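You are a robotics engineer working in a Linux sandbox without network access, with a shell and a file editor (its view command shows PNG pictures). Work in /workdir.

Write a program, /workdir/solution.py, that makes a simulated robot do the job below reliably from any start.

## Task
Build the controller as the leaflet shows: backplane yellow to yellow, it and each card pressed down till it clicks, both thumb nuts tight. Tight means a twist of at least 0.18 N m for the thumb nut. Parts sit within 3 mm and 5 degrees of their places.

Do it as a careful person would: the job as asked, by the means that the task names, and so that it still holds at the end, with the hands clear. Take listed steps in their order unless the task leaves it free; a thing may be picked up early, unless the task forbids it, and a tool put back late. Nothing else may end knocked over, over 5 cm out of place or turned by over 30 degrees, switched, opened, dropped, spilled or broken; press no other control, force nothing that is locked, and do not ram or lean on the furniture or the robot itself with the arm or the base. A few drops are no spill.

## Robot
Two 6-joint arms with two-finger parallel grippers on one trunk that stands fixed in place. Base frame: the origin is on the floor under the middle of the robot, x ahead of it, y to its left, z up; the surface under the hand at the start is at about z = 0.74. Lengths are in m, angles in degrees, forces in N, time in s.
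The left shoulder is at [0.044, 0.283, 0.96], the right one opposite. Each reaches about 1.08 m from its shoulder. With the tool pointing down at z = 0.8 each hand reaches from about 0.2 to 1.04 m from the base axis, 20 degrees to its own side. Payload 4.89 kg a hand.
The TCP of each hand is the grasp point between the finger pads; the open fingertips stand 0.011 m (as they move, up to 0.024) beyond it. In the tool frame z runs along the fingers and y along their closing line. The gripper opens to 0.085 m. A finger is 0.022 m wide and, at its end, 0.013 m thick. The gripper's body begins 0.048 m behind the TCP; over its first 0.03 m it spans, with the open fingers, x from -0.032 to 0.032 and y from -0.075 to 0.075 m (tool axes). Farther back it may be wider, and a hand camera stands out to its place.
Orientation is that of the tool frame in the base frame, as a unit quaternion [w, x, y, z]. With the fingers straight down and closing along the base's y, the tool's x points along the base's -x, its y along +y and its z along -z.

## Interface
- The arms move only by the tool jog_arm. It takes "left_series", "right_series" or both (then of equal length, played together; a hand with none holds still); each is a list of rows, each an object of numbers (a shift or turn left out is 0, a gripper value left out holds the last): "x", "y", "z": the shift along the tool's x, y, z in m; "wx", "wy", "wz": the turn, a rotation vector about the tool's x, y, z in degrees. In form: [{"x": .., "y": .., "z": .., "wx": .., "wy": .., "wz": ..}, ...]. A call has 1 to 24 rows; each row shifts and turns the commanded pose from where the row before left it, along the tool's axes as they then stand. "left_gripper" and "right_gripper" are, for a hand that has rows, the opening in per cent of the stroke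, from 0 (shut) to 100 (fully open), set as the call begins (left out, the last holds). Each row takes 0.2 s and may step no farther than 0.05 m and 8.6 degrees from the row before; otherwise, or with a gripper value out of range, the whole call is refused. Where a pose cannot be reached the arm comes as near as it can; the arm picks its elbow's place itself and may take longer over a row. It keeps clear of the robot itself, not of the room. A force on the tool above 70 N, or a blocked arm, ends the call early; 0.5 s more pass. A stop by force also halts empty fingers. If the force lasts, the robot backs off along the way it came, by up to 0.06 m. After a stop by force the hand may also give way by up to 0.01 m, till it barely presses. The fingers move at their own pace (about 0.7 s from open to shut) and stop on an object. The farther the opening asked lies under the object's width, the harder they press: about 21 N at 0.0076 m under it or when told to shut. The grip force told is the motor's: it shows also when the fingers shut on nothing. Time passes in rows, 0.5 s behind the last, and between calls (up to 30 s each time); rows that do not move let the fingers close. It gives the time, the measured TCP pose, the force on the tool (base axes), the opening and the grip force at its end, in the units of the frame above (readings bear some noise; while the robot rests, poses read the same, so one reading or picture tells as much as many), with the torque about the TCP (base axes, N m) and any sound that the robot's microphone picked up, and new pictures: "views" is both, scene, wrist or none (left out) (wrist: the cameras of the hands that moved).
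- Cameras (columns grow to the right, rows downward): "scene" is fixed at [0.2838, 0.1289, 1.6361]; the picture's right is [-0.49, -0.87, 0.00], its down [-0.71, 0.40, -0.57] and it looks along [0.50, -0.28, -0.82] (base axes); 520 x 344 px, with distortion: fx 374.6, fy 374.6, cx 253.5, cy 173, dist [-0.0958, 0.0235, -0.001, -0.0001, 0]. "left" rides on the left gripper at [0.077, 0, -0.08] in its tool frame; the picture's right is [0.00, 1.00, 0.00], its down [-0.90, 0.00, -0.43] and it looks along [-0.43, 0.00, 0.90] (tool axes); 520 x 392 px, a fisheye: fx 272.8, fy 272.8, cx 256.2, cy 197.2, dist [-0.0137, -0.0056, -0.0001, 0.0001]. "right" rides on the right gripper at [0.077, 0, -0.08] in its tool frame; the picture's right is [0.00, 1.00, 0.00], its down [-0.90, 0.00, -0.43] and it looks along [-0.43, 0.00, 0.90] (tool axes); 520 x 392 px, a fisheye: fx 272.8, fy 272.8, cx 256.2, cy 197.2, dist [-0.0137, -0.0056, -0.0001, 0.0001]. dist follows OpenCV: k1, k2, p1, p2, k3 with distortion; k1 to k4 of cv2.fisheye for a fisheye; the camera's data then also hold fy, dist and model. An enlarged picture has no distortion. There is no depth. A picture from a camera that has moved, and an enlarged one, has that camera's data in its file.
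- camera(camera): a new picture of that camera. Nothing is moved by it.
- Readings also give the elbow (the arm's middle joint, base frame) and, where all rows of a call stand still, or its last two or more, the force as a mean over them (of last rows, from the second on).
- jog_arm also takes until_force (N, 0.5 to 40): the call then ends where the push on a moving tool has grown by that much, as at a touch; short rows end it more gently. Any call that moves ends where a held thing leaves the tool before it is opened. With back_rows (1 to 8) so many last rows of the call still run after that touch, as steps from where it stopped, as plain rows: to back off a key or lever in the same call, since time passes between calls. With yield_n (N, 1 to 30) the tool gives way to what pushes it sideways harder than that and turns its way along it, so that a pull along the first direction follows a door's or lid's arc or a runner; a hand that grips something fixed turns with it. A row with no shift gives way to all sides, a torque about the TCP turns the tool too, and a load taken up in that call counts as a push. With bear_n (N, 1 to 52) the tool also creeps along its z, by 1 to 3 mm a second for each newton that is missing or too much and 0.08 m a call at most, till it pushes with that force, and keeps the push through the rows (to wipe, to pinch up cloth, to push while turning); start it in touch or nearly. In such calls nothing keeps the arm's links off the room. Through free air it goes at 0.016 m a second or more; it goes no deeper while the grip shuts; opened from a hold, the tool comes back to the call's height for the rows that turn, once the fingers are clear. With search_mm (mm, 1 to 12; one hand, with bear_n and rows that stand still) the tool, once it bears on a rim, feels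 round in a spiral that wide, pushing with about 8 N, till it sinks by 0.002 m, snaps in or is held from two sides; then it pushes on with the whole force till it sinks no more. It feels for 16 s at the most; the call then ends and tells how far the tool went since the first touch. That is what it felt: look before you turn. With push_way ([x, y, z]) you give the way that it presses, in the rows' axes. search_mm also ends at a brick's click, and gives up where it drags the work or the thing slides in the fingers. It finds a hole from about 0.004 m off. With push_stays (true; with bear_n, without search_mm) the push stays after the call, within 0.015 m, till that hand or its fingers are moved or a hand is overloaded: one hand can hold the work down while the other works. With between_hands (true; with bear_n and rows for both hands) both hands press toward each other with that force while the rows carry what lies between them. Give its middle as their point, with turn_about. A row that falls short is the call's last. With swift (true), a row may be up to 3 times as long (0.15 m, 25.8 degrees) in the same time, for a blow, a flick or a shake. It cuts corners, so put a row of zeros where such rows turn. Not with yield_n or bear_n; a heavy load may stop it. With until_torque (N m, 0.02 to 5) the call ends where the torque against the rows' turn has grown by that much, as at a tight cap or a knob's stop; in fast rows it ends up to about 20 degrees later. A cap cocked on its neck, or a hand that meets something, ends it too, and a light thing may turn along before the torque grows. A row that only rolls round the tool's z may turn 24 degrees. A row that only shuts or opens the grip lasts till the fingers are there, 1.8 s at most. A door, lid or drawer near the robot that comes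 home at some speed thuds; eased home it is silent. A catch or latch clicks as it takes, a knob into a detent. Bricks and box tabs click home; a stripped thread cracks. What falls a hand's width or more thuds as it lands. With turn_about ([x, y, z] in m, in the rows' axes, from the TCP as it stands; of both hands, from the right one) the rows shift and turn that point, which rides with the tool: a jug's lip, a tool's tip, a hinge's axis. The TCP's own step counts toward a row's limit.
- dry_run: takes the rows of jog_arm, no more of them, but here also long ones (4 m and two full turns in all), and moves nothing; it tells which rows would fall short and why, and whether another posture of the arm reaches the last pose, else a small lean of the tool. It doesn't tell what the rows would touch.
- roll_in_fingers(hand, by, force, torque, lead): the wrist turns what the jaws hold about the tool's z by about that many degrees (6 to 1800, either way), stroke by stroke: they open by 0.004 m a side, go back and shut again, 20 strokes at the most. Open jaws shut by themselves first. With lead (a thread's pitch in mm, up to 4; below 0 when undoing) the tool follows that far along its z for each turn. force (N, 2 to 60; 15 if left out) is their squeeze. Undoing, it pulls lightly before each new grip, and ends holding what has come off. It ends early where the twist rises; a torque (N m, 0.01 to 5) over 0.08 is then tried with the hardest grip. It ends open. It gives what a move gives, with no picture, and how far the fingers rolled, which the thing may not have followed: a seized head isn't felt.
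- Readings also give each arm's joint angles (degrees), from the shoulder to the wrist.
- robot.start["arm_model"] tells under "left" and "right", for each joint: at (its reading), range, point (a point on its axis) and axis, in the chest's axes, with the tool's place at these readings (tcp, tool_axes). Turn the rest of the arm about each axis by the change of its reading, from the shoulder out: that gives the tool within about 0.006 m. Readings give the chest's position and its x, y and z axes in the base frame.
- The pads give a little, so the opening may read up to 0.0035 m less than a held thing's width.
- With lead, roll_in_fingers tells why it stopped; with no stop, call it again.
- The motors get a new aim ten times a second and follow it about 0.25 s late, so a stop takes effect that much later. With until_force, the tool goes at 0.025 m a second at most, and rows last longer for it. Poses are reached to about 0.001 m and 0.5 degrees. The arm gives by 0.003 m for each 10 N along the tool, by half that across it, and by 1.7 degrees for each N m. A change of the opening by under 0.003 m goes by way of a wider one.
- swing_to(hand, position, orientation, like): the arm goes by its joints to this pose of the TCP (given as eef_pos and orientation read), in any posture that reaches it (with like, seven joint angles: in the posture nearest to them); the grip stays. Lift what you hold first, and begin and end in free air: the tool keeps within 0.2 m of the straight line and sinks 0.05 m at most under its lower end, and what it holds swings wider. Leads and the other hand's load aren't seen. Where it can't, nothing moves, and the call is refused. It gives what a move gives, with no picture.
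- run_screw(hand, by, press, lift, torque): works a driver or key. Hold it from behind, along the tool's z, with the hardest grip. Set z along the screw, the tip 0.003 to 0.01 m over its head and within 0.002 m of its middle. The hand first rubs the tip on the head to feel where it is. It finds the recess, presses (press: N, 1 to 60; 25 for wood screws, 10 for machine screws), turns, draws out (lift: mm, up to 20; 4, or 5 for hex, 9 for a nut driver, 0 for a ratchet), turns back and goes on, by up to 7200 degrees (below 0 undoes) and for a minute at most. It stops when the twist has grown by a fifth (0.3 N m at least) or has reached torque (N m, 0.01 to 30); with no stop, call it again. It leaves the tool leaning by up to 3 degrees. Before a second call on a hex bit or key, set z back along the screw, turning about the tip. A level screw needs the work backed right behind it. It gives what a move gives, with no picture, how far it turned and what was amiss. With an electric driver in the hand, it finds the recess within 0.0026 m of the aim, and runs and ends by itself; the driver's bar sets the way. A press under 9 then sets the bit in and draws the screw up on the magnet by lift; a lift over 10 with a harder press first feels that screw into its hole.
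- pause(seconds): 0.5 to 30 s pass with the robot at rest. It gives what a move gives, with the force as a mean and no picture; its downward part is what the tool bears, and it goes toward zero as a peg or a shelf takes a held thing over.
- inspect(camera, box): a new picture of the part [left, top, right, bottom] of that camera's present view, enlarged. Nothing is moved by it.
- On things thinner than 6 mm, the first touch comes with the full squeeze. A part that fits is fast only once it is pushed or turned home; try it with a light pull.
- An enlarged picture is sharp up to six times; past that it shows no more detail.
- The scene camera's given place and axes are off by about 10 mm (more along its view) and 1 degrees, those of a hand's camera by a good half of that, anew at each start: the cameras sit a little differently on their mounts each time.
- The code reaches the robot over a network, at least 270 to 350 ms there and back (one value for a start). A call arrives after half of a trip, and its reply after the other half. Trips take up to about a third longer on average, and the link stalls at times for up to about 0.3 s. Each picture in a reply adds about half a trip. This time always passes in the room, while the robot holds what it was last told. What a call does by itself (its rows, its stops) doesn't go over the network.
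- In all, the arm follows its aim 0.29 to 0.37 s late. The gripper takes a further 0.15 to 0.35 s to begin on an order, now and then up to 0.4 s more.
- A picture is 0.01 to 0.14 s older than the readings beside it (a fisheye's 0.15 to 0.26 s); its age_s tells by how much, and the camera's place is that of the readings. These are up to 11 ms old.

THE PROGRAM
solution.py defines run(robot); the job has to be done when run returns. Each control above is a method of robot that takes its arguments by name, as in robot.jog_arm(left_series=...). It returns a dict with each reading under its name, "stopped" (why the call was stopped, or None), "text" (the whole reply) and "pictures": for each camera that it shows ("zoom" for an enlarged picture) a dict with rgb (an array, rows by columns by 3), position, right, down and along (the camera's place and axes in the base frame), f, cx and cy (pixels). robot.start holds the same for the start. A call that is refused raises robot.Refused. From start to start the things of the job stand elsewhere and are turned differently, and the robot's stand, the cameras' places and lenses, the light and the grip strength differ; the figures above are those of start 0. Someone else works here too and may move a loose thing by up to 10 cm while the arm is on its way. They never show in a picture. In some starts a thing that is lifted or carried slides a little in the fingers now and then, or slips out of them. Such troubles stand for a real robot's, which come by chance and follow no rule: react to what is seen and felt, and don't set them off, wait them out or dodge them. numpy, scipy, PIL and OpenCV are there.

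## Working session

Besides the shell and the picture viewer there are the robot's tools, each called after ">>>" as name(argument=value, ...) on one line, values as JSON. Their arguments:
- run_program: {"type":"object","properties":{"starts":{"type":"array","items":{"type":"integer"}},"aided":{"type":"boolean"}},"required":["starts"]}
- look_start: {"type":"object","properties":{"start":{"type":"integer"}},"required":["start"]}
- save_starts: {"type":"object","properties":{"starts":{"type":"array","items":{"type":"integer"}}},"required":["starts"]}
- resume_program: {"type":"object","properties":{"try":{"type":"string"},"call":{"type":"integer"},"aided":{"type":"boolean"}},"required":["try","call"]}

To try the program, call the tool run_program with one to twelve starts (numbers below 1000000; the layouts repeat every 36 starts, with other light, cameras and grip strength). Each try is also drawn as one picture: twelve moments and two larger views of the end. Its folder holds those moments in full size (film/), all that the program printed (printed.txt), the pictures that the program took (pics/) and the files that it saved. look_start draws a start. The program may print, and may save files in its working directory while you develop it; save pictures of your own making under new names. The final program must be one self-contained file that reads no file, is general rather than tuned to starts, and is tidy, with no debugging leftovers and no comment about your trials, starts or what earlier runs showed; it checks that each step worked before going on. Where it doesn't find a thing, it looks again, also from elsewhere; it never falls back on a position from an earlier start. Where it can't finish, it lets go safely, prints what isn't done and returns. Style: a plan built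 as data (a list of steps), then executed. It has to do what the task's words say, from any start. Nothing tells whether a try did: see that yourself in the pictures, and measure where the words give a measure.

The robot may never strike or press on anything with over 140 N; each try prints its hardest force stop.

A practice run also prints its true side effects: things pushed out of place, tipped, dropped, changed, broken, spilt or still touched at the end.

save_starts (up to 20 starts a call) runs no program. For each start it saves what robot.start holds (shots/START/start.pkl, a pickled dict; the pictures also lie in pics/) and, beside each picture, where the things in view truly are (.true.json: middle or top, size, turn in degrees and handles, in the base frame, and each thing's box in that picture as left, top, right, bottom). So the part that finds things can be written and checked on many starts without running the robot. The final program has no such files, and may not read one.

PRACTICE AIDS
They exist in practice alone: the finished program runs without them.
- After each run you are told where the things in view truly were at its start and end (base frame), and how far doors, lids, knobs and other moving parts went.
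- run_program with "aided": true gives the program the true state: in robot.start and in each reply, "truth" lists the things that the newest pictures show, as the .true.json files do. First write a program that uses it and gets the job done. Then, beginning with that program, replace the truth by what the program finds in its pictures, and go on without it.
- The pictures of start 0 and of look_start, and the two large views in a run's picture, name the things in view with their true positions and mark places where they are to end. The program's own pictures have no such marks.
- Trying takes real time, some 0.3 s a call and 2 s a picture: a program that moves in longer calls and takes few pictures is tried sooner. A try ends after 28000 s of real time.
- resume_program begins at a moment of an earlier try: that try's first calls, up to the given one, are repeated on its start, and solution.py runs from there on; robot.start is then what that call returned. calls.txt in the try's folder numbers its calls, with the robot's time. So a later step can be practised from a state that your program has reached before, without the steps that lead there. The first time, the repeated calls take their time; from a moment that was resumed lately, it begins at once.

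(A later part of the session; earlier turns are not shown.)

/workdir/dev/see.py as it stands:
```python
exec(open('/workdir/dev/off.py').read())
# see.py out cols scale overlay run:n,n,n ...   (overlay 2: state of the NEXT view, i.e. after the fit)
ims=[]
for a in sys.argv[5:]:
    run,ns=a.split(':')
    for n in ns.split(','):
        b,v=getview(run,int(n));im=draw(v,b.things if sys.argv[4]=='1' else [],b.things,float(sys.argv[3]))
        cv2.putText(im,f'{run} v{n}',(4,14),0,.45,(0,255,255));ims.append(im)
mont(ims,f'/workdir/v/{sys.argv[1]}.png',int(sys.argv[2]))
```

```bash
cd /workdir; cp -r src src_037; cat src/b_shapes.py | sed -n 1,175p; python3 dev/see.py a 3 1 0 037_start237:42,44,46,47,49,51
```

```text
# ---------------------------------------------------------------- shapes

def box(x, y, z):
    """A box from three ranges; a single number stands for a range to both sides."""
    return np.array([np.sort([-r, r] if np.isscalar(r) else r) for r in (x, y, z)], float).T


def mirrored(axis, *boxes):
    flip = np.where(np.arange(3) == "xy".index(axis), -1, 1)
    return [*boxes, *(np.sort(b * flip, axis=0) for b in boxes)]


def shifted(boxes, xs):
    return [b + [x, 0, 0] for x in xs for b in boxes]


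def ring(x, z, radius, count=12):
    angles = np.linspace(0, 2 * np.pi, count + 1)
    points = np.c_[x + radius * np.cos(angles), radius * np.sin(angles), np.full(count + 1, z)]
    return list(zip(points, points[1:]))


def corners(b):
    return np.array(list(itertools.product(*b.T)))


def outline(boxes):
    return [(c[i], c[i | bit]) for c in map(corners, boxes) for i in range(8) for bit in (1, 2, 4) if not i & bit]


def dotted(lines, spacing):
    """The lines cut into short pieces."""
    pieces = []
    for a, b in np.array(lines, float):
        count = max(1, round(norm(b - a) / spacing))
        pieces += [a + np.outer([k + 0.12, k + 0.88], b - a) / count for k in range(count)]
    return np.array(pieces)


def hidden(points, eye, boxes):
    """Which of the points the boxes hide from the eye."""
    rays = (eye - points).T
    rays = 1 / np.where(np.abs(rays) < 1e-9, 1e-9, rays)[:, None]
    low, high = ((boxes[:, k].T[..., None] + inset - points.T[:, None]) * rays for k, inset in ((0, 0.15), (1, -0.15)))
    enter, leave = np.minimum(low, high).max(0), np.maximum(low, high).min(0)
    return ((enter < leave) & (leave > 0) & (enter < 1)).any(0)


def spots(xs, ys, z):
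    return [(x, y, z) for x in xs for y in ys]


class Shape:
    """Solid boxes, and the pieces of edge and coloured spots by which they are recognised."""

    def __init__(self, boxes, lines=None, spacing=8.0, **colours):
        self.boxes = np.array(boxes)
        self.pieces = dotted(outline(boxes) if lines is None else lines, spacing)
        self.colours = {colour: np.array(points, float) for colour, points in colours.items()}
        self.bounds = np.array([self.boxes[:, 0].min(0), self.boxes[:, 1].max(0)])
        self.middle = self.bounds.mean(0)

    def holding(self, part, slot, *colours):
        """This shape with a part that stands in one of its slots."""
        shift = [slot, 0, HOLDER_FLOOR]
        both = Shape(np.r_[self.boxes, part.boxes + shift], **self.colours,
                     **{colour: part.colours[colour] + shift for colour in colours})
        both.pieces = np.r_[self.pieces, part.pieces + shift]
        return both


@dataclass(eq=False)
class Thing:
    """A thing in the room. Its pose is given in the frame of the arm or thing that holds it, else in the base's."""
    name: str
    shape: Shape
    pose: np.ndarray = None
    holder: object = None
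    step: object = None

    @property
    def place(self):
        return self.holder.place @ self.pose if self.holder else self.pose

    @property
    def pivot(self):
        """The frame, given in its own, along and about which it may be out of place."""
        return inv(self.pose) @ PAD_MIDDLE if isinstance(self.holder, Arm) else pose(*self.shape.middle)

    def twisted(self, v):
        return self.pose @ self.pivot @ twist(v) @ inv(self.pivot)

    def hand_to(self, holder):
        self.pose, self.holder = inv(holder.place) @ self.place if holder else self.place, holder


# Each part's origin is the middle of its underside. In the finished controller all parts lie as
# the cage does: x along it, away from its yellow end.
CARD_SLOTS = (-98, -70, -42, -14, 14, 42)
FAN_SLOT, FILTER_SLOT, STUD = 78, 104, 124
RACK_SLOTS, STAND_SLOTS = (-85, -51, -17, 17, 51, 85), (25, -25)
HOLDER_FLOOR, HOLDER_ENTRY, HOLDER_DROP = 5, 32, 13


def cage_shape():
    frame = [box(130, 58, (0.5, 6.5)), *mirrored("y", box(130, (54, 58), (45.3, 57))),
             *mirrored("x", box((118.3, 130), 54, (6.5, 57)), box((118.3, 130), 10.7, (57, 101.3))),
             *shifted(mirrored("y", box(4.6, (46.4, 53.8), (6.5, 58.2))), CARD_SLOTS + (FAN_SLOT, FILTER_SLOT)),
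             box((-116.8, -113), 45, (6.5, 12)), box((56, 60), 45, (6.5, 12)),
             *mirrored("y", box((-113, 56), (41.1, 45), (6.5, 12)))]
    marks = [((x + side, -58, 57), (x + side, -54, 57)) for x in CARD_SLOTS for side in (-9, 9)]
    return Shape(frame + shifted([box(3, 3, (101, 118))], (-STUD, STUD)), outline(frame) + marks,
                 yellow=spots([-124], [-45, -35, -25, 25, 35, 45], 57))


def holder_shape(length, slots):
    guides = shifted(mirrored("y", box(4.8, (46, 53.8), (4.2, 39))), slots)
    return Shape([box(length, 56, (0, 4.2)), *mirrored("y", box(11.4, (56, 77.3), (0, 2))), *guides],
                 dark=spots([5 - length, 0, length - 5], [-45, -20, 20, 45], 4.2), white=spots([-7, 7], [-72, 72], 2))


def card_shape(colour, parts_depth):
    board, handle = box(0.9, 49.8, (8.5, 73)), box(5.8, 23.6, (69.7, 86.6))
    tab, parts = box(0.9, (-35, 22.5), (0, 8.5)), box((0.9, parts_depth), 33, (17, 56))
    coloured = (spots([0], [-16, -8, 0, 8, 16], 86.6) + spots([-5.8], [-12, -6, 0, 6, 12], 80)
                + spots([-0.9, 0.9], [-42, 42], 30) + spots([-0.9, 0.9], [-42, 42], 64))
    return Shape([handle, board, tab, parts], outline([handle, board]), 5.0, **{colour: coloured})


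def cassette_shape(thickness, colour):
    handle, body = box(min(thickness, 5.9), 23.5, (79.2, 93.4)), box(thickness, 43.8, (0, 79.2))
    coloured = (spots([0], [-16, 0, 16], 93.4) + spots([0], [-35, 35], 79.2)
                + spots([-thickness, thickness], [-40, 40], 10) + spots([-thickness, thickness], [-40, 40], 55))
    return Shape([handle, body, *mirrored("y", box(0.8, (43.8, 50), (2, 69.5)))], spacing=5.0, **{colour: coloured})


def backplane_shape():
    solid = [box(83.8, 41, (0, 1.6)), *shifted([box(5.3, (-38.4, 26.4), (1.6, 11.2))], range(-70, 71, 28))]
    slots = [((x + side, -34, 11.2), (x + side, 22, 11.2)) for x in range(-70, 71, 28) for side in (-1.5, 1.5)]
    return Shape(solid, outline(solid) + slots, yellow=spots([-80], range(-30, 31, 15), 1.6),
                 green=spots(range(-56, 57, 28), [-25, 0, 35], 1.6))


def bar_shape():
    solid = [box(135, 8.9, (0, 9.7))]
    return Shape(solid, outline(solid) + ring(-STUD, 9.7, 3.9, 8) + ring(STUD, 9.7, 3.9, 8),
                 even=spots(range(-105, 106, 15), [0], 9.7), bare=spots(range(-120, 121, 20), [-26, 26], 0))


def nut_shape():
    wheel = [box(x, y, (5, 13.6)) for x, y in ((12.2, 4.5), (4.5, 12.2), (9.1, 9.1))]
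    rings = [ring(0, z, *size) for z, *size in ((13.6, 13.4, 16), (5, 13.4, 16), (13.6, 3.5, 8), (0, 6.5), (0, 3.5, 8))]
    return Shape(wheel + [box(4.4, 4.4, (0, 5))], sum(rings, []),
                 yellow=[point for z in (13.6, 5) for point, _ in ring(0, z, 9.5, 6)])


def pads_shape():
    """The pads of the open fingers and the rim of the palm, in the tool frame."""
    lines = np.array([((11, 49.2, -26.4), (11, 49.2, 7)), ((11, 44.1, -26.4), (11, 44.1, 7)),
                      ((-11, 42.7, -24.4), (-11, 42.7, 7)), ((-7, 42.7, 11.1), (7, 42.7, 11.1)),
                      ((8.7, 44.2, 10.6), (8.7, 49.2, 10.6)), ((11, 44.5, -26.4), (11, 49.7, -26.4)),
                      ((15, 10, -52.1), (15, 19, -52.1))])
    return Shape([box(1, 1, (-200, -199))], [*lines, *(lines * [1, -1, 1])], 4.0)


CAGE, BACKPLANE, BAR, NUT, PADS = cage_shape(), backplane_shape(), bar_shape(), nut_shape(), pads_shape()
RACK, STAND = holder_shape(102, RACK_SLOTS), holder_shape(50, STAND_SLOTS)
FAN, FILTER = cassette_shape(8.8, "dark"), cassette_shape(3.9, "orange")
CARDS = {colour: card_shape(colour, depth)
         for colour, depth in (("red", 12), ("blue", 4), ("white", 4), ("green", 4), ("yellow", 11))}
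LOADED_RACK = functools.reduce(lambda rack, slot: rack.holding(CARDS["blue"], slot), RACK_SLOTS, RACK)
LOADED_STAND = STAND.holding(FAN, STAND_SLOTS[0]).holding(FILTER, STAND_SLOTS[1], "orange")
FULL_CAGE = Shape([box(130, 58, (0, 60)), box(110, 50, (60, 90)), box(135, 24, (90, 112))])
```

```bash
cd /workdir; grep -n -A32 "slipped" runs/037_start237/log.txt | cut -c1-240 | head -40
```

```text
117:[239 575s v36] >> Trouble: the part slipped out of the fingers.
118-[240 577s v36]   grip 16 Ft [-0.3  0.3  0.5] M [-0.6 -2.1  3. ] w 16.0
119-[251 593s v41]     ranked [(0.72, 72), (0.72, 69), (0.66, 98), (0.66, 105), (0.66, 162)] 9s
120-[251 593s v41]     ranked [(0.79, 76), (0.76, 76), (0.75, 72), (0.75, 70), (0.73, 70)] 20s
121-[251 593s v41]   guesses yellow card at [ 853.1 -101.9  790. ]: ['[779. -18. 778.] yaw -171 tilt 76', '[774.  -1. 777.] yaw -172 tilt 83', '[741. -49. 807.] yaw 6 tilt 98'] 50s
122-[261 638s v46]     ranked [(0.56, 77), (0.55, 74), (0.53, 76), (0.53, 79), (0.52, 103)] 5s
123-[261 638s v46]   confirm yellow card False [782. -22. 778.] yaw -170 tilt 77 holder None err [  1.7 -25.8  10.8] yaw 4.8 tilt 61 5s
124-[271 658s v51]     ranked [(0.57, 86), (0.56, 95), (0.55, 85), (0.54, 84), (0.54, 85)] 5s
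125-[271 658s v51]   confirm yellow card False [776.   4. 778.] yaw -167 tilt 86 holder None err [-0.9  3.1  5. ] yaw 8.2 tilt 61 5s
126-[281 678s v56]     ranked [(0.55, 99), (0.55, 100), (0.52, 98), (0.49, 98), (0.48, 98)] 6s
127-[281 678s v56]   confirm yellow card False [738. -50. 803.] yaw 3 tilt 99 holder None err [-24.6 -48.8  21.3] yaw -1.9 tilt 61 6s
128-[290 701s v60]   strays [array([1093.3,  106. ,  740. ]), array([1064.2,  178.8,  740. ]), array([1044. ,  350.3,  740. ])]
129-[300 718s v65]     ranked [(0.24, 107), (0.22, 128), (0.19, 104), (0.18, 100), (0.17, 114)] 9s
130-[300 718s v65]     ranked [(0.29, 107), (0.28, 107), (0.27, 108), (0.25, 106), (0.24, 126)] 19s
131-[300 718s v65]   guesses yellow card at [1093.3  106.   790. ]: [] 50s
132-[310 763s v70]     ranked [(0.33, 168), (0.18, 94), (0.17, 161), (0.15, 139), (0.14, 127)] 10s
133-[310 763s v70]     ranked [(0.42, 168), (0.36, 20), (0.36, 166), (0.35, 20), (0.35, 20)] 21s
134-[310 763s v70]   guesses yellow card at [1064.2  178.8  790. ]: [] 57s
135-[320 808s v75]     ranked [(0.45, 86), (0.45, 146), (0.37, 118), (0.35, 127), (0.35, 160)] 9s
136-[320 808s v75]     ranked [(0.59, 145), (0.5, 88), (0.49, 143), (0.48, 86), (0.48, 86)] 18s
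137-[320 808s v75]   guesses yellow card at [1044.   350.3  790. ]: ['[1086.  306.  826.] yaw -82 tilt 145', '[1173.  400.  834.] yaw -180 tilt 88'] 52s
138-[330 854s v80]     ranked [(0.24, 145), (0.24, 145), (0.24, 144), (0.23, 38), (0.22, 145)] 4s
139-[330 854s v80]   confirm yellow card False [1085.  305.  826.] yaw 97 tilt 145 holder None err [346.  256.7  15.1] yaw -87.6 tilt 61 4s
140-[340 875s v85]     ranked [(0.09, 86), (0.05, 88), (-0.0, 86), (-0.02, 89), (-0.04, 86)] 4s
141-[340 875s v85]   confirm yellow card False [1184.  399.  825.] yaw 1 tilt 86 holder None err [418.7 400.   55.7] yaw -4.2 tilt 61 4s
142-[351 900s v90]     ranked [(0.53, 90), (0.5, 121), (0.49, 1), (0.48, 136), (0.48, 103)] 12s
143-[351 900s v90]     ranked [(0.57, 91), (0.57, 79), (0.56, 78), (0.56, 80), (0.56, 93)] 22s
144-[351 900s v90]   guesses yellow card at [ 776.7 -286.   790. ]: ['[ 779. -370.  800.] yaw -39 tilt 91', '[ 852. -446.  790.] yaw -87 tilt 79', '[ 769. -287.  844.] yaw -85 tilt 176'] 56s
145-[361 945s v95]     ranked [(0.43, 87), (0.41, 92), (0.39, 89), (0.39, 90), (0.39, 90)] 6s
146-[361 945s v95]   confirm yellow card False [ 783. -370.  797.] yaw 92 tilt 87 holder None err [  15.5 -369.4   20.9] yaw 87.4 tilt 61 6s
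147-[371 966s v100]     ranked [(0.24, 101), (0.22, 76), (0.21, 78), (0.2, 79), (0.19, 79)] 5s
148-[371 966s v100]   confirm yellow card False [ 943. -440.  810.] yaw -88 tilt 101 holder None err [ 138.6 -486.8   27.3] yaw 86.9 tilt 61 5s
149-[381 986s v105]     ranked [(0.41, 177), (0.4, 177), (0.4, 177), (0.39, 177), (0.37, 173)] 6s
```

View /workdir/v/a.png

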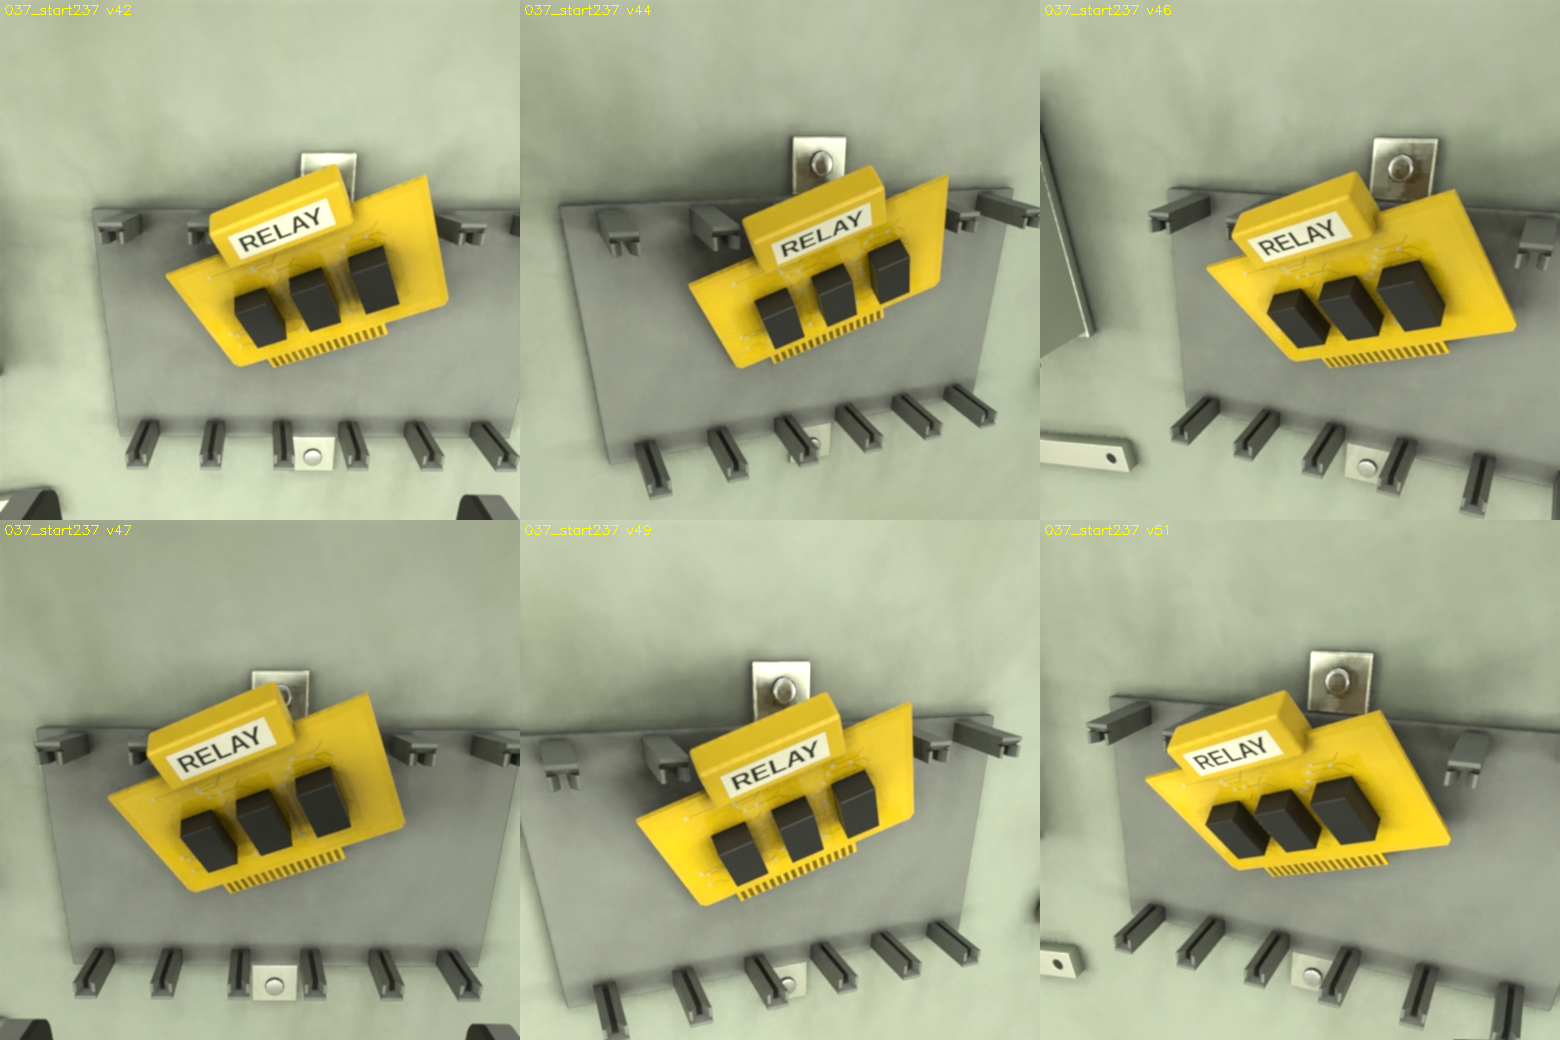

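```bash
cd /workdir; cat src/g_planner.py; cat src/z_run.py; grep -n "slipped" -B12 -A4 src/c_arm.py
```

```text
# ---------------------------------------------------------------- choosing moves

@dataclass
class Move:
    """Takes a thing to a goal: to "install" it, "park" it in a slot, "lay" it down, "drag" it or "rake" it."""
    manner: str
    thing: Thing
    grip: Grip
    goal: np.ndarray = None


class Planner:
    """Chooses the arm, the grip and, where a part cannot go straight to its seat, the moves that come first."""

    def __init__(self, bench):
        self.bench, self.caution = bench, 0
        self.grip = None        # the one in use
        self.failed = []        # tool poses at which a grip has failed

    @contextlib.contextmanager
    def supposing(self, thing, place, without=()):
        before = thing.pose, self.bench.things
        thing.pose, self.bench.things = place, [other for other in self.bench.things if other not in without]
        try:
            yield
        finally:
            thing.pose, self.bench.things = before

    # ---- grips

    def efforts(self, grips, places, things, leaving=False):
        """How hard it is to take, or leave, a thing at each of the places with each of the grips."""
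        places, columns = np.array(places), [np.zeros((len(places), 0))]
        for (side, hold), group in itertools.groupby(grips, lambda grip: (grip.side, grip.hold)):
            T = places[:, None] @ np.array([grip.grasp for grip in group])
            margin = np.repeat(self.caution * (places[:, 2, 3] < TABLE + 3), T.shape[1])
            columns.append(hardship(side, T.reshape(-1, 4, 4), hold, hold.release if leaving else hold.opening,
                                    things, self.caution, margin).reshape(T.shape[:2]))
        return np.hstack(columns) + [grip.effort for grip in grips]

    def usable(self, holds, places, things, leaving=False):
        """The grips that serve at one of the places, each with its effort there."""
        grips = [grip for hold in holds for grip in hold.grips]
        efforts = self.efforts(grips, places, things, leaving).min(0)
        return [replace(grip, effort=effort) for grip, effort in zip(grips, efforts) if effort < np.inf]

    def takes(self, part, things=None):
        """The grips by which the part can be taken where it is. One that has failed counts as harder."""
        if isinstance(part.holder, Arm):
            return [replace(self.grip, grasp=inv(part.pose))]
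        holds = part.step.holds + (part.step.spare_holds if part in self.bench.astray() else ())
        grips = self.usable(holds, [part.place], things or self.bench.others(part))
        failures = [sum(norm(offset(T, part.place @ grip.grasp)) < 14 for T in self.failed) for grip in grips]
        return [replace(grip, effort=grip.effort + 40 * count) for grip, count in zip(grips, failures)]

    def easiest(self, manner, thing, grips, goals, things, extra=0.0):
        """The easiest move with one of the grips to one of the goals, each of which may cost extra."""
        extra = np.broadcast_to(extra, len(goals))
        goals, extra = np.array(goals)[extra < np.inf], extra[extra < np.inf]
        if not (grips and len(goals)):
            return None
        drop = thing.step.drop if manner == "install" else HOLDER_DROP if manner == "park" else 0
        efforts = self.efforts(grips, raised(goals, drop), things, leaving=True) + extra[:, None]
        goal, grip = np.unravel_index(efforts.argmin(), efforts.shape)
        return Move(manner, thing, grips[grip], goals[goal]) if efforts.min() < np.inf else None

    def seating(self, part, holds, goals):
        """The grips that can put the part into one of these seats or slots."""
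        return self.usable([hold for hold in holds if hold.seats], raised(np.array(goals), part.step.drop),
                           self.bench.others(part), leaving=True)

    def later(self, part):
        """The things that will be around when the part's turn comes."""
        bench, earlier = self.bench, self.bench.parts[:self.bench.parts.index(part)]
        if part.shape in (BAR, NUT):
            return bench.others(part, *earlier) + [Thing("cage", FULL_CAGE, bench.cage.pose)]
        return bench.others(part)

    # ---- moves of a part

    def route(self, part, things=None):
        """The move that takes the part straight to its seat."""
        grips = [grip for grip in self.takes(part, things) if grip.hold.seats]
        return self.easiest("install", part, grips, self.bench.seats(part), self.bench.others(part))

    def parking(self, part, suits=lambda place: True):
        """The move that stands the part in a slot from which it can go straight to its seat."""
        places, things = [place for _, place in self.bench.slots(part) if suits(place)], self.bench.others(part)
        if not places:
            return None
        onward = self.efforts(self.seating(part, part.step.holds, self.bench.seats(part)), places, things)
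        crowded = clearance(part.shape.boxes, np.array(places), [thing for thing in things if thing.step]) < 5
        extra = onward.min(1, initial=np.inf) + 0.03 * lengths((places - part.place)[:, :3, 3])
        return self.easiest("park", part, [grip for grip in self.takes(part) if grip.hold.seats], places, things,
                            np.where(crowded, np.inf, extra))

    def clearing(self, part):
        """The move that takes a neighbour to another slot, so that the fallen part can be gripped."""
        for other in self.bench.to_do() if not self.takes(part) else ():
            rest = self.bench.others(part, other)
            move = other.holder and self.takes(part, rest) and self.parking(
                other, lambda place: self.takes(part, rest + [Thing(other.name, other.shape, place)]))
            if move:
                return move
        return None

    def free_places(self, part, things):
        """The poses in which the part can lie on the free table, the handiest first."""
        room, middles = inland(self.bench.table & (heights(things) == 0)), BENCH[::6, ::6].reshape(-1, 2)
        reach = np.min([lengths(middles - shoulder[:2]) for shoulder in SHOULDER.values()], 0)
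        effort = lengths(middles - part.place[:2, 3]) + 4 * np.maximum(0, reach - 820)
        efforts, places = [], []
        for lying, yaw in itertools.product(part.step.attitudes, ALL_ROUND[::6 if part.shape is NUT else 1]):
            T = grounded(part.shape, pose(yaw=yaw) @ lying @ pose(*-part.shape.middle))
            free = room[cells(middles[:, None] + apply(T, footprint(part.shape))[:, :2])].min(1)
            fine = (free > 24) & (reach < 900)
            efforts.append((effort + 12 * np.maximum(0, 55 - free))[fine])
            places.append(placed(np.pad(middles[fine], ((0, 0), (0, 1)))) @ T)
        return np.concatenate(places)[np.argsort(np.concatenate(efforts))]

    def staging(self, part, track=()):
        """The move that lays the part on a free spot from which it can go on, off the track of the cage."""
        bench, things = self.bench, self.bench.others(part) + list(track)
        grips = easiest_few(self.takes(part), 24)
        with self.supposing(bench.cage, track[0].pose if track else bench.cage.pose):
            goals = [*bench.seats(part), *(place for _, place in bench.slots(part))]
            holds = part.step.spare_holds if part.step.drop else part.step.holds
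            onward = [grip for grip in self.seating(part, holds, goals)
                      if tilt_of(np.array(part.step.attitudes) @ grip.grasp).max() > 117]
            later = self.later(part)
        places = self.free_places(part, things) if grips and onward else ()
        for first in range(0, min(len(places), 4000), 250):
            some = places[first:first + 250]
            extra = self.efforts(onward, some, later).min(1) + 0.03 * np.arange(len(some))
            move = self.easiest("lay", part, grips, some, things, extra)
            if move:
                return move
        return None

    def spreading(self, part):
        """The move that sets a fallen part down in the open, as near as may be to the way in which it should lie."""
        things, shape = self.bench.others(part), part.shape
        ups = np.r_[LINES, -LINES]
        wrong = np.degrees(np.arccos(np.max([ups @ lying[2, :3] for lying in part.step.attitudes], 0).clip(-1, 1)))
        tilted = [grounded(shape, turn(*rotation_between(up, (0, 0, 1))) @ pose(*-shape.middle)) for up in ups]
        spots_free = [apply(place, shape.middle)[:2] for place in self.free_places(part, things)[:900:150]]
        goals = [pose(*spot, 0, yaw) @ T for spot in spots_free for yaw in range(0, 360, 45) for T in tilted]
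        grips = sorted(self.takes(part), key=lambda grip: grip.effort)
        return self.easiest("lay", part, grips[::len(grips) // 24 + 1], goals, things,
                            np.tile(3 * wrong, len(goals) // len(ups)))

    def raking(self, part):
        """The move that pulls the bar across the table, with the open fingers behind it, to where it can be gripped.

        The hand may right itself and slide along the bar; the goal tells where the bar would be if it went along.
        """
        things, onward = self.bench.others(part), [grip for hold in part.step.holds for grip in hold.grips]
        for way, hold in BEHIND_BAR.items() if part.shape is BAR else ():
            pulls = np.array([(skew * far, way * far, 0)
                              for far in range(20, 160, 12) for skew in (0, 0.2, -0.2, 0.4, -0.4)])
            shares = np.array([(0.5, 0.5, 0), (1, 1, 0), (0, 1, 0)])[:, None]
            room = clearance(BAR.boxes, part.pose @ placed(pulls * shares), things).min(0)
            pulls, room = pulls[room > 6], room[room > 6]
            goals = part.pose @ placed(pulls)
            for grip in easiest_few(self.usable([hold], [part.pose], things), 1):
                extra = self.efforts(onward, goals, things).min(1) + 0.1 * lengths(pulls * (3, 1, 0)) - 2 * room
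                alike = [end for end in hold.grips
                         if end.side == grip.side and end.grasp[:3, 1] @ grip.grasp[:3, 1] > 0]
                move = self.easiest("rake", part, alike, goals @ pose(y=way * RAKE_GAP), things, extra)
                if move:
                    return Move("rake", part, grip, move.goal @ move.grip.grasp @ inv(grip.grasp))
        return None

    # ---- moves of the cage

    def accessible(self, part):
        """Whether a loose part can be got at, now or in its turn."""
        return (part not in self.bench.things or self.takes(part) or self.takes(part, self.later(part))
                or self.raking(part))

    def reachable(self, part):
        """Whether the part can be got into its seat with the cage where it is."""
        if part.holder:
            return self.route(part)
        return self.seating(part, part.step.holds, self.bench.seats(part)) and self.accessible(part)

    def out_of_reach(self, likely=None):
        parts = sorted(self.bench.to_do(), key=lambda part: part is not likely)
        return next((part for part in parts if not self.reachable(part)), None)

    def dragging(self):
        """The next move toward a place of the cage that serves: its drag, or that of a part out of its way."""
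        bench, cage, loose = self.bench, self.bench.cage, self.bench.loose()
        with self.supposing(cage, raised(cage.pose, -500)):
            if not all(map(self.accessible, loose)):
                return None
        fixed = [thing for thing in bench.others(cage, *loose) if thing.holder is not cage]
        solid, grips = block(cage), self.usable(BY_RAIL, [cage.pose], bench.others(cage))
        least, likely = min(8.0, clearance(solid.shape.boxes, cage.pose, fixed) - 1), None
        shifts = itertools.product(range(-160, 161, 20), range(-160, 161, 20), [0], [0], [0], (0, 25, -25, 50, -50))
        shifts = sorted(shifts, key=lambda shift: norm(shift[:2]) + 4 * abs(shift[5]))[1:]
        for overhang, shift in itertools.product((-10, 25), np.array(shifts)) if grips else ():
            places = np.array([nudged(cage.pose, shift * share) for share in (1, 0.75, 0.5, 0.25, 0.1)])
            if (not bench.table[cells(apply(places[0], footprint(CAGE, overhang)))].all()
                    or clearance(solid.shape.boxes, places, fixed).min() < least):
                continue
            track = [replace(solid, pose=place) for place in places]
            blocking = [part for part in loose if clearance(part.shape.boxes, part.pose, track)
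                        < min(18, clearance(part.shape.boxes, part.pose, [solid]) - 1)]
            with self.supposing(cage, places[0], without=blocking):
                likely = self.out_of_reach(likely)
            move = not likely and self.easiest("drag", cage, grips, places[:1], fixed)
            move = move and all(map(self.takes, blocking)) and (self.staging(blocking[0], track) if blocking else move)
            if move:
                return move
        return None

    # ---- what comes next

    def preparation(self):
        """The next move that has to be made before the cage is filled, if any. If it can, it leaves reach to spare."""
        for self.caution in (4, 0):
            if self.out_of_reach():
                move = self.dragging()
            else:
                awkward = [part for part in self.bench.loose() if not self.route(part, self.later(part))]
                move = next(filter(None, (self.staging(part) or self.raking(part) for part in awkward)), None)
            if move or not self.out_of_reach():
                break
        self.caution = 0
        return move

    def rescue(self):
        """The move that sees to a part that is still held or has fallen, if one can be made yet."""
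        bench = self.bench
        held = [part for part in bench.parts if isinstance(part.holder, Arm)]
        for part in held or bench.astray():
            direct = part is bench.to_do()[0] and not held and self.route(part)
            move = direct or self.parking(part) or self.staging(part) or self.spreading(part) or self.clearing(part)
            if move:
                return move
        return None

    def next_move(self):
        """The next move for the first part of the plan that is not yet in the cage."""
        first = self.bench.to_do()[0]
        return (first is self.bench.parts[0] and self.preparation() or self.route(first) or self.parking(first)
                or not first.holder and (self.staging(first) or self.raking(first)) or self.dragging())


def easiest_few(grips, count):
    limit = sorted(grip.effort for grip in grips)[:count][-1:]
    return [grip for grip in grips if grip.effort <= limit[0]]


def run(robot):
    job = Job(robot)
    try:
        job.build()
    except (Stuck, Trouble, robot.Refused) as reason:
        print(f"Stopped: {reason}.")
    finally:
        job.withdraw()
    left = [part.name for part in job.bench.parts if part not in job.fast]
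    if job.open_latches:
        left.append(f"{job.open_latches} of the latches not heard to click")
    print("Not done: " + ", ".join(left) if left else "The controller is built.")
142-        """Goes through the poses, one a row. Tells whether it got to the last."""
143-        steps = [untwist(inv(A) @ B) for A, B in zip([self.T] + poses, poses)]
144-        pace = max(norm(v[:3]) + 4 * norm(v[3:]) for v in steps)
145-        while steps:
146-            chunk, steps = steps[:24], steps[24:]
147-            rows = [dict(zip(("x", "y", "z", "wx", "wy", "wz"), map(float, np.r_[v[:3] / 1000, v[3:]])))
148-                    for v in chunk]
149-            track = list(itertools.accumulate(map(twist, chunk), np.matmul, initial=self.T))
150-            reply = self.jog(rows, opening, **options)
151-            stop = reply["stopped"] or ""
152-            if self.dropped:
153-                self.resync()
154:                raise Trouble("the part slipped out of the fingers")
155-            if "as was asked" in stop and "row's line" in stop:
156-                row = int(re.search(r"row (\d+)", stop).group(1))
157-                self.stop_between(track[max(0, row - 3)], track[row])
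158-                return False
```

```bash
cd /workdir; cat dev/t_surv.py; grep -l "confirm retaining bar" runs/0[23]*/log.txt | while read f; do grep -H "confirm retaining bar" $f | cut -c1-190; done
```

```text
__name__='x'
exec(open('/workdir/dev/surv.py').read())
for r in RUNS[int(sys.argv[1])::int(sys.argv[2])]:
    V=survey_views(r)
    if not V: continue
    W=bench_of(int(r.split('start')[1]));b=Bench();t0=time.process_time();b.survey(V);bad=[]
    for t in b.things:
        if t.step or t is b.cage:
            e=min(((norm((o.place-t.place)[:3,3]),abs(wrap((yaw_of(o.place)-yaw_of(t.place))*(2 if t.shape is BAR else 0 if t.shape is NUT else 1)))) for o in W.things if o.name==t.name))
            if e[0]>5 or e[1]>4: bad.append((t.name,np.round(e,1)))
    print(r,f'{time.process_time()-t0:.0f}s',[t.name for t in b.sought],bad,flush=True)
runs/029_start17/log.txt:[49 146s v17]   confirm retaining bar True [ 928. -165.  740.] yaw 79 tilt 0 holder None err [ 1.1 -0.2 -0.1] yaw 0.3 tilt 0 4s
runs/029_start22/log.txt:[395 905s v68]   confirm retaining bar True [807. -28. 742.] yaw -7 tilt 5 holder None err [0.4 1.  1.4] yaw 0.6 tilt 0 4s
runs/029_start33/log.txt:[51 150s v17]   confirm retaining bar True [ 931. -171.  740.] yaw 79 tilt 0 holder None err [-0.3  1.1 -0.1] yaw 0.2 tilt 0 5s
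runs/030_start169/log.txt:[385 932s v59]   confirm retaining bar True [ 856. -229.  742.] yaw -140 tilt 7 holder None err [-1.  -0.7  1.9] yaw -0.0 tilt 0 4s
runs/030_start176/log.txt:[64 190s v19]   confirm retaining bar True [ 922. -424.  777.] yaw -45 tilt 17 holder None err [ 0.2 -0.9  0.6] yaw -0.1 tilt 17 5s
runs/030_start178/log.txt:[65 193s v20]   confirm retaining bar True [ 846. -765.  740.] yaw 56 tilt 0 holder None err [ 0.1  0.7 -0.1] yaw 0.5 tilt 0 4s
runs/032_start184/log.txt:[476 1164s v79]   confirm retaining bar True [ 861. -142.  742.] yaw 66 tilt 6 holder None err [-0.6 -0.8  1.6] yaw 0.5 tilt 0 4s
runs/032_start184/log.txt:[515 1273s v90]   confirm retaining bar True [910. -57. 740.] yaw -112 tilt 0 holder None err [-0.1 -1.7 -0.1] yaw 0.2 tilt 0 4s
runs/032_start188/log.txt:[48 149s v17]   confirm retaining bar True [ 693. -212.  740.] yaw 80 tilt 0 holder None err [ 0.   1.1 -0.1] yaw -0.2 tilt 0 6s
runs/032_start188/log.txt:[81 259s v29]   confirm retaining bar True [ 697. -213.  743.] yaw 80 tilt 14 holder None err [ 2.6 -0.1  2.3] yaw 0.3 tilt 0 4s
runs/032_start190/log.txt:[99 294s v29]   confirm retaining bar True [ 989. -213.  740.] yaw -68 tilt 0 holder None err [-0.3 -0.  -0.1] yaw 0.1 tilt 0 4s
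runs/033_start192/log.txt:[50 158s v17]   confirm retaining bar True [ 928. -565.  740.] yaw 12 tilt 0 holder None err [-1.4 -1.  -0.1] yaw 0.2 tilt 0 7s
runs/033_start193/log.txt:[49 157s v17]   confirm retaining bar True [ 784. -351.  776.] yaw 83 tilt 16 holder None err [-1.1 -0.7  0.1] yaw 0.0 tilt 16 8s
runs/033_start194/log.txt:[499 1270s v112]   confirm retaining bar True [ 833. -526.  749.] yaw 154 tilt 87 holder None err [ 0.1 -0.8  0.4] yaw 0.0 tilt 90 4s
runs/033_start194/log.txt:[533 1380s v123]   confirm retaining bar True [ 768. -551.  740.] yaw -180 tilt 0 holder None err [-0.2 -0.  -0.1] yaw 0.3 tilt 180 4s
runs/033_start197/log.txt:[50 155s v17]   confirm retaining bar True [ 871. -518.  750.] yaw 21 tilt 3 holder None err [ 1.1 -0.8 -0.4] yaw 0.4 tilt 3 7s
runs/033_start200/log.txt:[263 769s v81]   confirm retaining bar True [ 898. -147.  740.] yaw 104 tilt 0 holder None err [-0.  -0.8 -0.1] yaw 1.1 tilt 0 10s
runs/033_start201/log.txt:[63 190s v20]   confirm retaining bar True [ 910. -227.  740.] yaw 99 tilt 0 holder None err [-0.8  0.7 -0.1] yaw -0.7 tilt 0 7s
runs/033_start202/log.txt:[375 934s v75]   confirm retaining bar True [843. -70. 740.] yaw 82 tilt 0 holder None err [-1.1 -1.4 -0.1] yaw -0.6 tilt 180 8s
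runs/033_start205/log.txt:[51 160s v17]   confirm retaining bar True [ 870. -497.  749.] yaw 20 tilt 82 holder None err [ 0.9 -0.5  0.5] yaw -0.0 tilt 90 7s
runs/033_start205/log.txt:[85 286s v28]   confirm retaining bar True [ 765. -545.  749.] yaw -175 tilt 90 holder None err [ 1.8  0.7 -0. ] yaw -0.3 tilt 90 6s
runs/033_start205/log.txt:[119 401s v39]   confirm retaining bar True [ 838. -648.  749.] yaw -175 tilt 88 holder None err [1.1 0.1 0.6] yaw 0.3 tilt 90 5s
runs/033_start205/log.txt:[153 516s v50]   confirm retaining bar True [ 839. -669.  740.] yaw 3 tilt 0 holder None err [ 0.9 -0.8 -0.1] yaw -0.0 tilt 0 8s
runs/034_start215/log.txt:[295 684s v52]   confirm retaining bar False [ 646. -602.  751.] yaw -90 tilt 119 holder None err [-354.1 -403.     3.8] yaw -2.9 tilt 0 4s
runs/034_start215/log.txt:[305 703s v57]   confirm retaining bar False [ 642. -589.  754.] yaw 90 tilt 84 holder None err [-358.5 -389.6    9. ] yaw -2.9 tilt 0 4s
runs/034_start215/log.txt:[315 722s v62]   confirm retaining bar False [ 632. -637.  756.] yaw 90 tilt 96 holder None err [-359.2 -437.7   10.1] yaw -3.0 tilt 0 5s
runs/034_start215/log.txt:[345 811s v76]   confirm retaining bar False [ 649. -643.  729.] yaw 90 tilt 83 holder None err [-351.7 -443.9  -15.5] yaw -2.9 tilt 0 6s
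runs/034_start215/log.txt:[355 832s v81]   confirm retaining bar False [ 646. -644.  755.] yaw -90 tilt 107 holder None err [-354.9 -445.4    8.1] yaw -2.9 tilt 0 5s
runs/034_start215/log.txt:[365 852s v86]   confirm retaining bar False [ 691. -748.  843.] yaw -35 tilt 66 holder None err [-305.1 -553.2  100.1] yaw 52.0 tilt 0 5s
runs/034_start215/log.txt:[397 944s v101]   confirm retaining bar False [ 642. -633.  759.] yaw -90 tilt 85 holder None err [-358.8 -434.4   14.4] yaw -3.0 tilt 0 4s
runs/034_start215/log.txt:[407 964s v106]   confirm retaining bar False [ 631. -635.  755.] yaw 90 tilt 95 holder None err [-359.9 -436.5   10. ] yaw -2.9 tilt 0 4s
runs/034_start215/log.txt:[427 1030s v116]   confirm retaining bar True [ 996. -198.  740.] yaw 93 tilt 0 holder None err [ 0.3  0.5 -0.1] yaw 0.1 tilt 0 4s
runs/035_start226/log.txt:[518 1220s v72]   confirm retaining bar True [ 805. -552.  740.] yaw 136 tilt 0 holder None err [ 1.5  0.  -0.1] yaw -0.0 tilt 0 7s
runs/036_start228/log.txt:[48 153s v17]   confirm retaining bar True [ 944. -283.  740.] yaw -104 tilt 0 holder None err [-1.  -0.7 -0.1] yaw -0.0 tilt 0 7s
runs/036_start228/log.txt:[453 1137s v85]   confirm retaining bar True [ 942. -282.  740.] yaw 77 tilt 0 holder None err [-2.3  1.  -0.1] yaw 0.6 tilt 0 4s
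runs/036_start228/log.txt:[485 1230s v97]   confirm retaining bar True [ 944. -283.  740.] yaw 76 tilt 0 holder None err [-1.5 -0.2 -0.1] yaw 0.2 tilt 0 4s
runs/037_start229/log.txt:[387 968s v65]   confirm retaining bar True [ 795. -126.  843.] yaw -80 tilt 4 holder None err [-1.3  8.5  1.1] yaw 0.5 tilt 0 6s
runs/037_start229/log.txt:[1463 3144s v138]   confirm retaining bar True [ 795. -444.  740.] yaw -179 tilt 0 holder None err [-0.1 -0.1 -0.1] yaw 0.6 tilt 0 4s
runs/037_start236/log.txt:[457 1099s v74]   confirm retaining bar True [771. -85. 841.] yaw -86 tilt 1 holder None err [-4.4 68.4 -1.1] yaw 0.2 tilt 0 5s
runs/037_start238/log.txt:[333 754s v49]   confirm retaining bar True [ 743. -199.  843.] yaw 97 tilt 2 holder None err [ 0.4 -0.1  0.7] yaw 0.1 tilt 0 6s
runs/037_start240/log.txt:[359 857s v52]   confirm retaining bar True [ 700. -225.  843.] yaw 108 tilt 1 holder None err [-3.3 10.   1.1] yaw 0.3 tilt 0 7s
runs/037_start241/log.txt:[418 955s v60]   confirm retaining bar True [ 713. -110.  843.] yaw 91 tilt 1 holder None err [-0.6 10.4  0.5] yaw 0.3 tilt 0 7s
runs/037_start242/log.txt:[368 831s v54]   confirm retaining bar True [ 770. -361.  843.] yaw -112 tilt 2 holder None err [-32.4 -80.1   1.3] yaw 0.4 tilt 0 5s
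runs/037_start244/log.txt:[320 769s v50]   confirm retaining bar True [743. -13. 842.] yaw 87 tilt 9 holder None err [  5.5 100.7   0.1] yaw 0.4 tilt 0 5s
runs/037_start244/log.txt:[351 870s v61]   confirm retaining bar True [ 738. -103.  842.] yaw 87 tilt 1 holder None err [ 1.2 11.2 -0.3] yaw 0.5 tilt 0 6s
runs/037_start245/log.txt:[474 1214s v99]   confirm retaining bar True [ 733. -161.  842.] yaw 97 tilt 0 holder None err [-2.  14.4  0.1] yaw 0.3 tilt 0 7s
runs/037_start245/log.txt:[753 1805s v124]   confirm retaining bar True [ 651. -426.  740.] yaw -0 tilt 0 holder None err [-0.9  0.1 -1.1] yaw -0.3 tilt 1 5s
```

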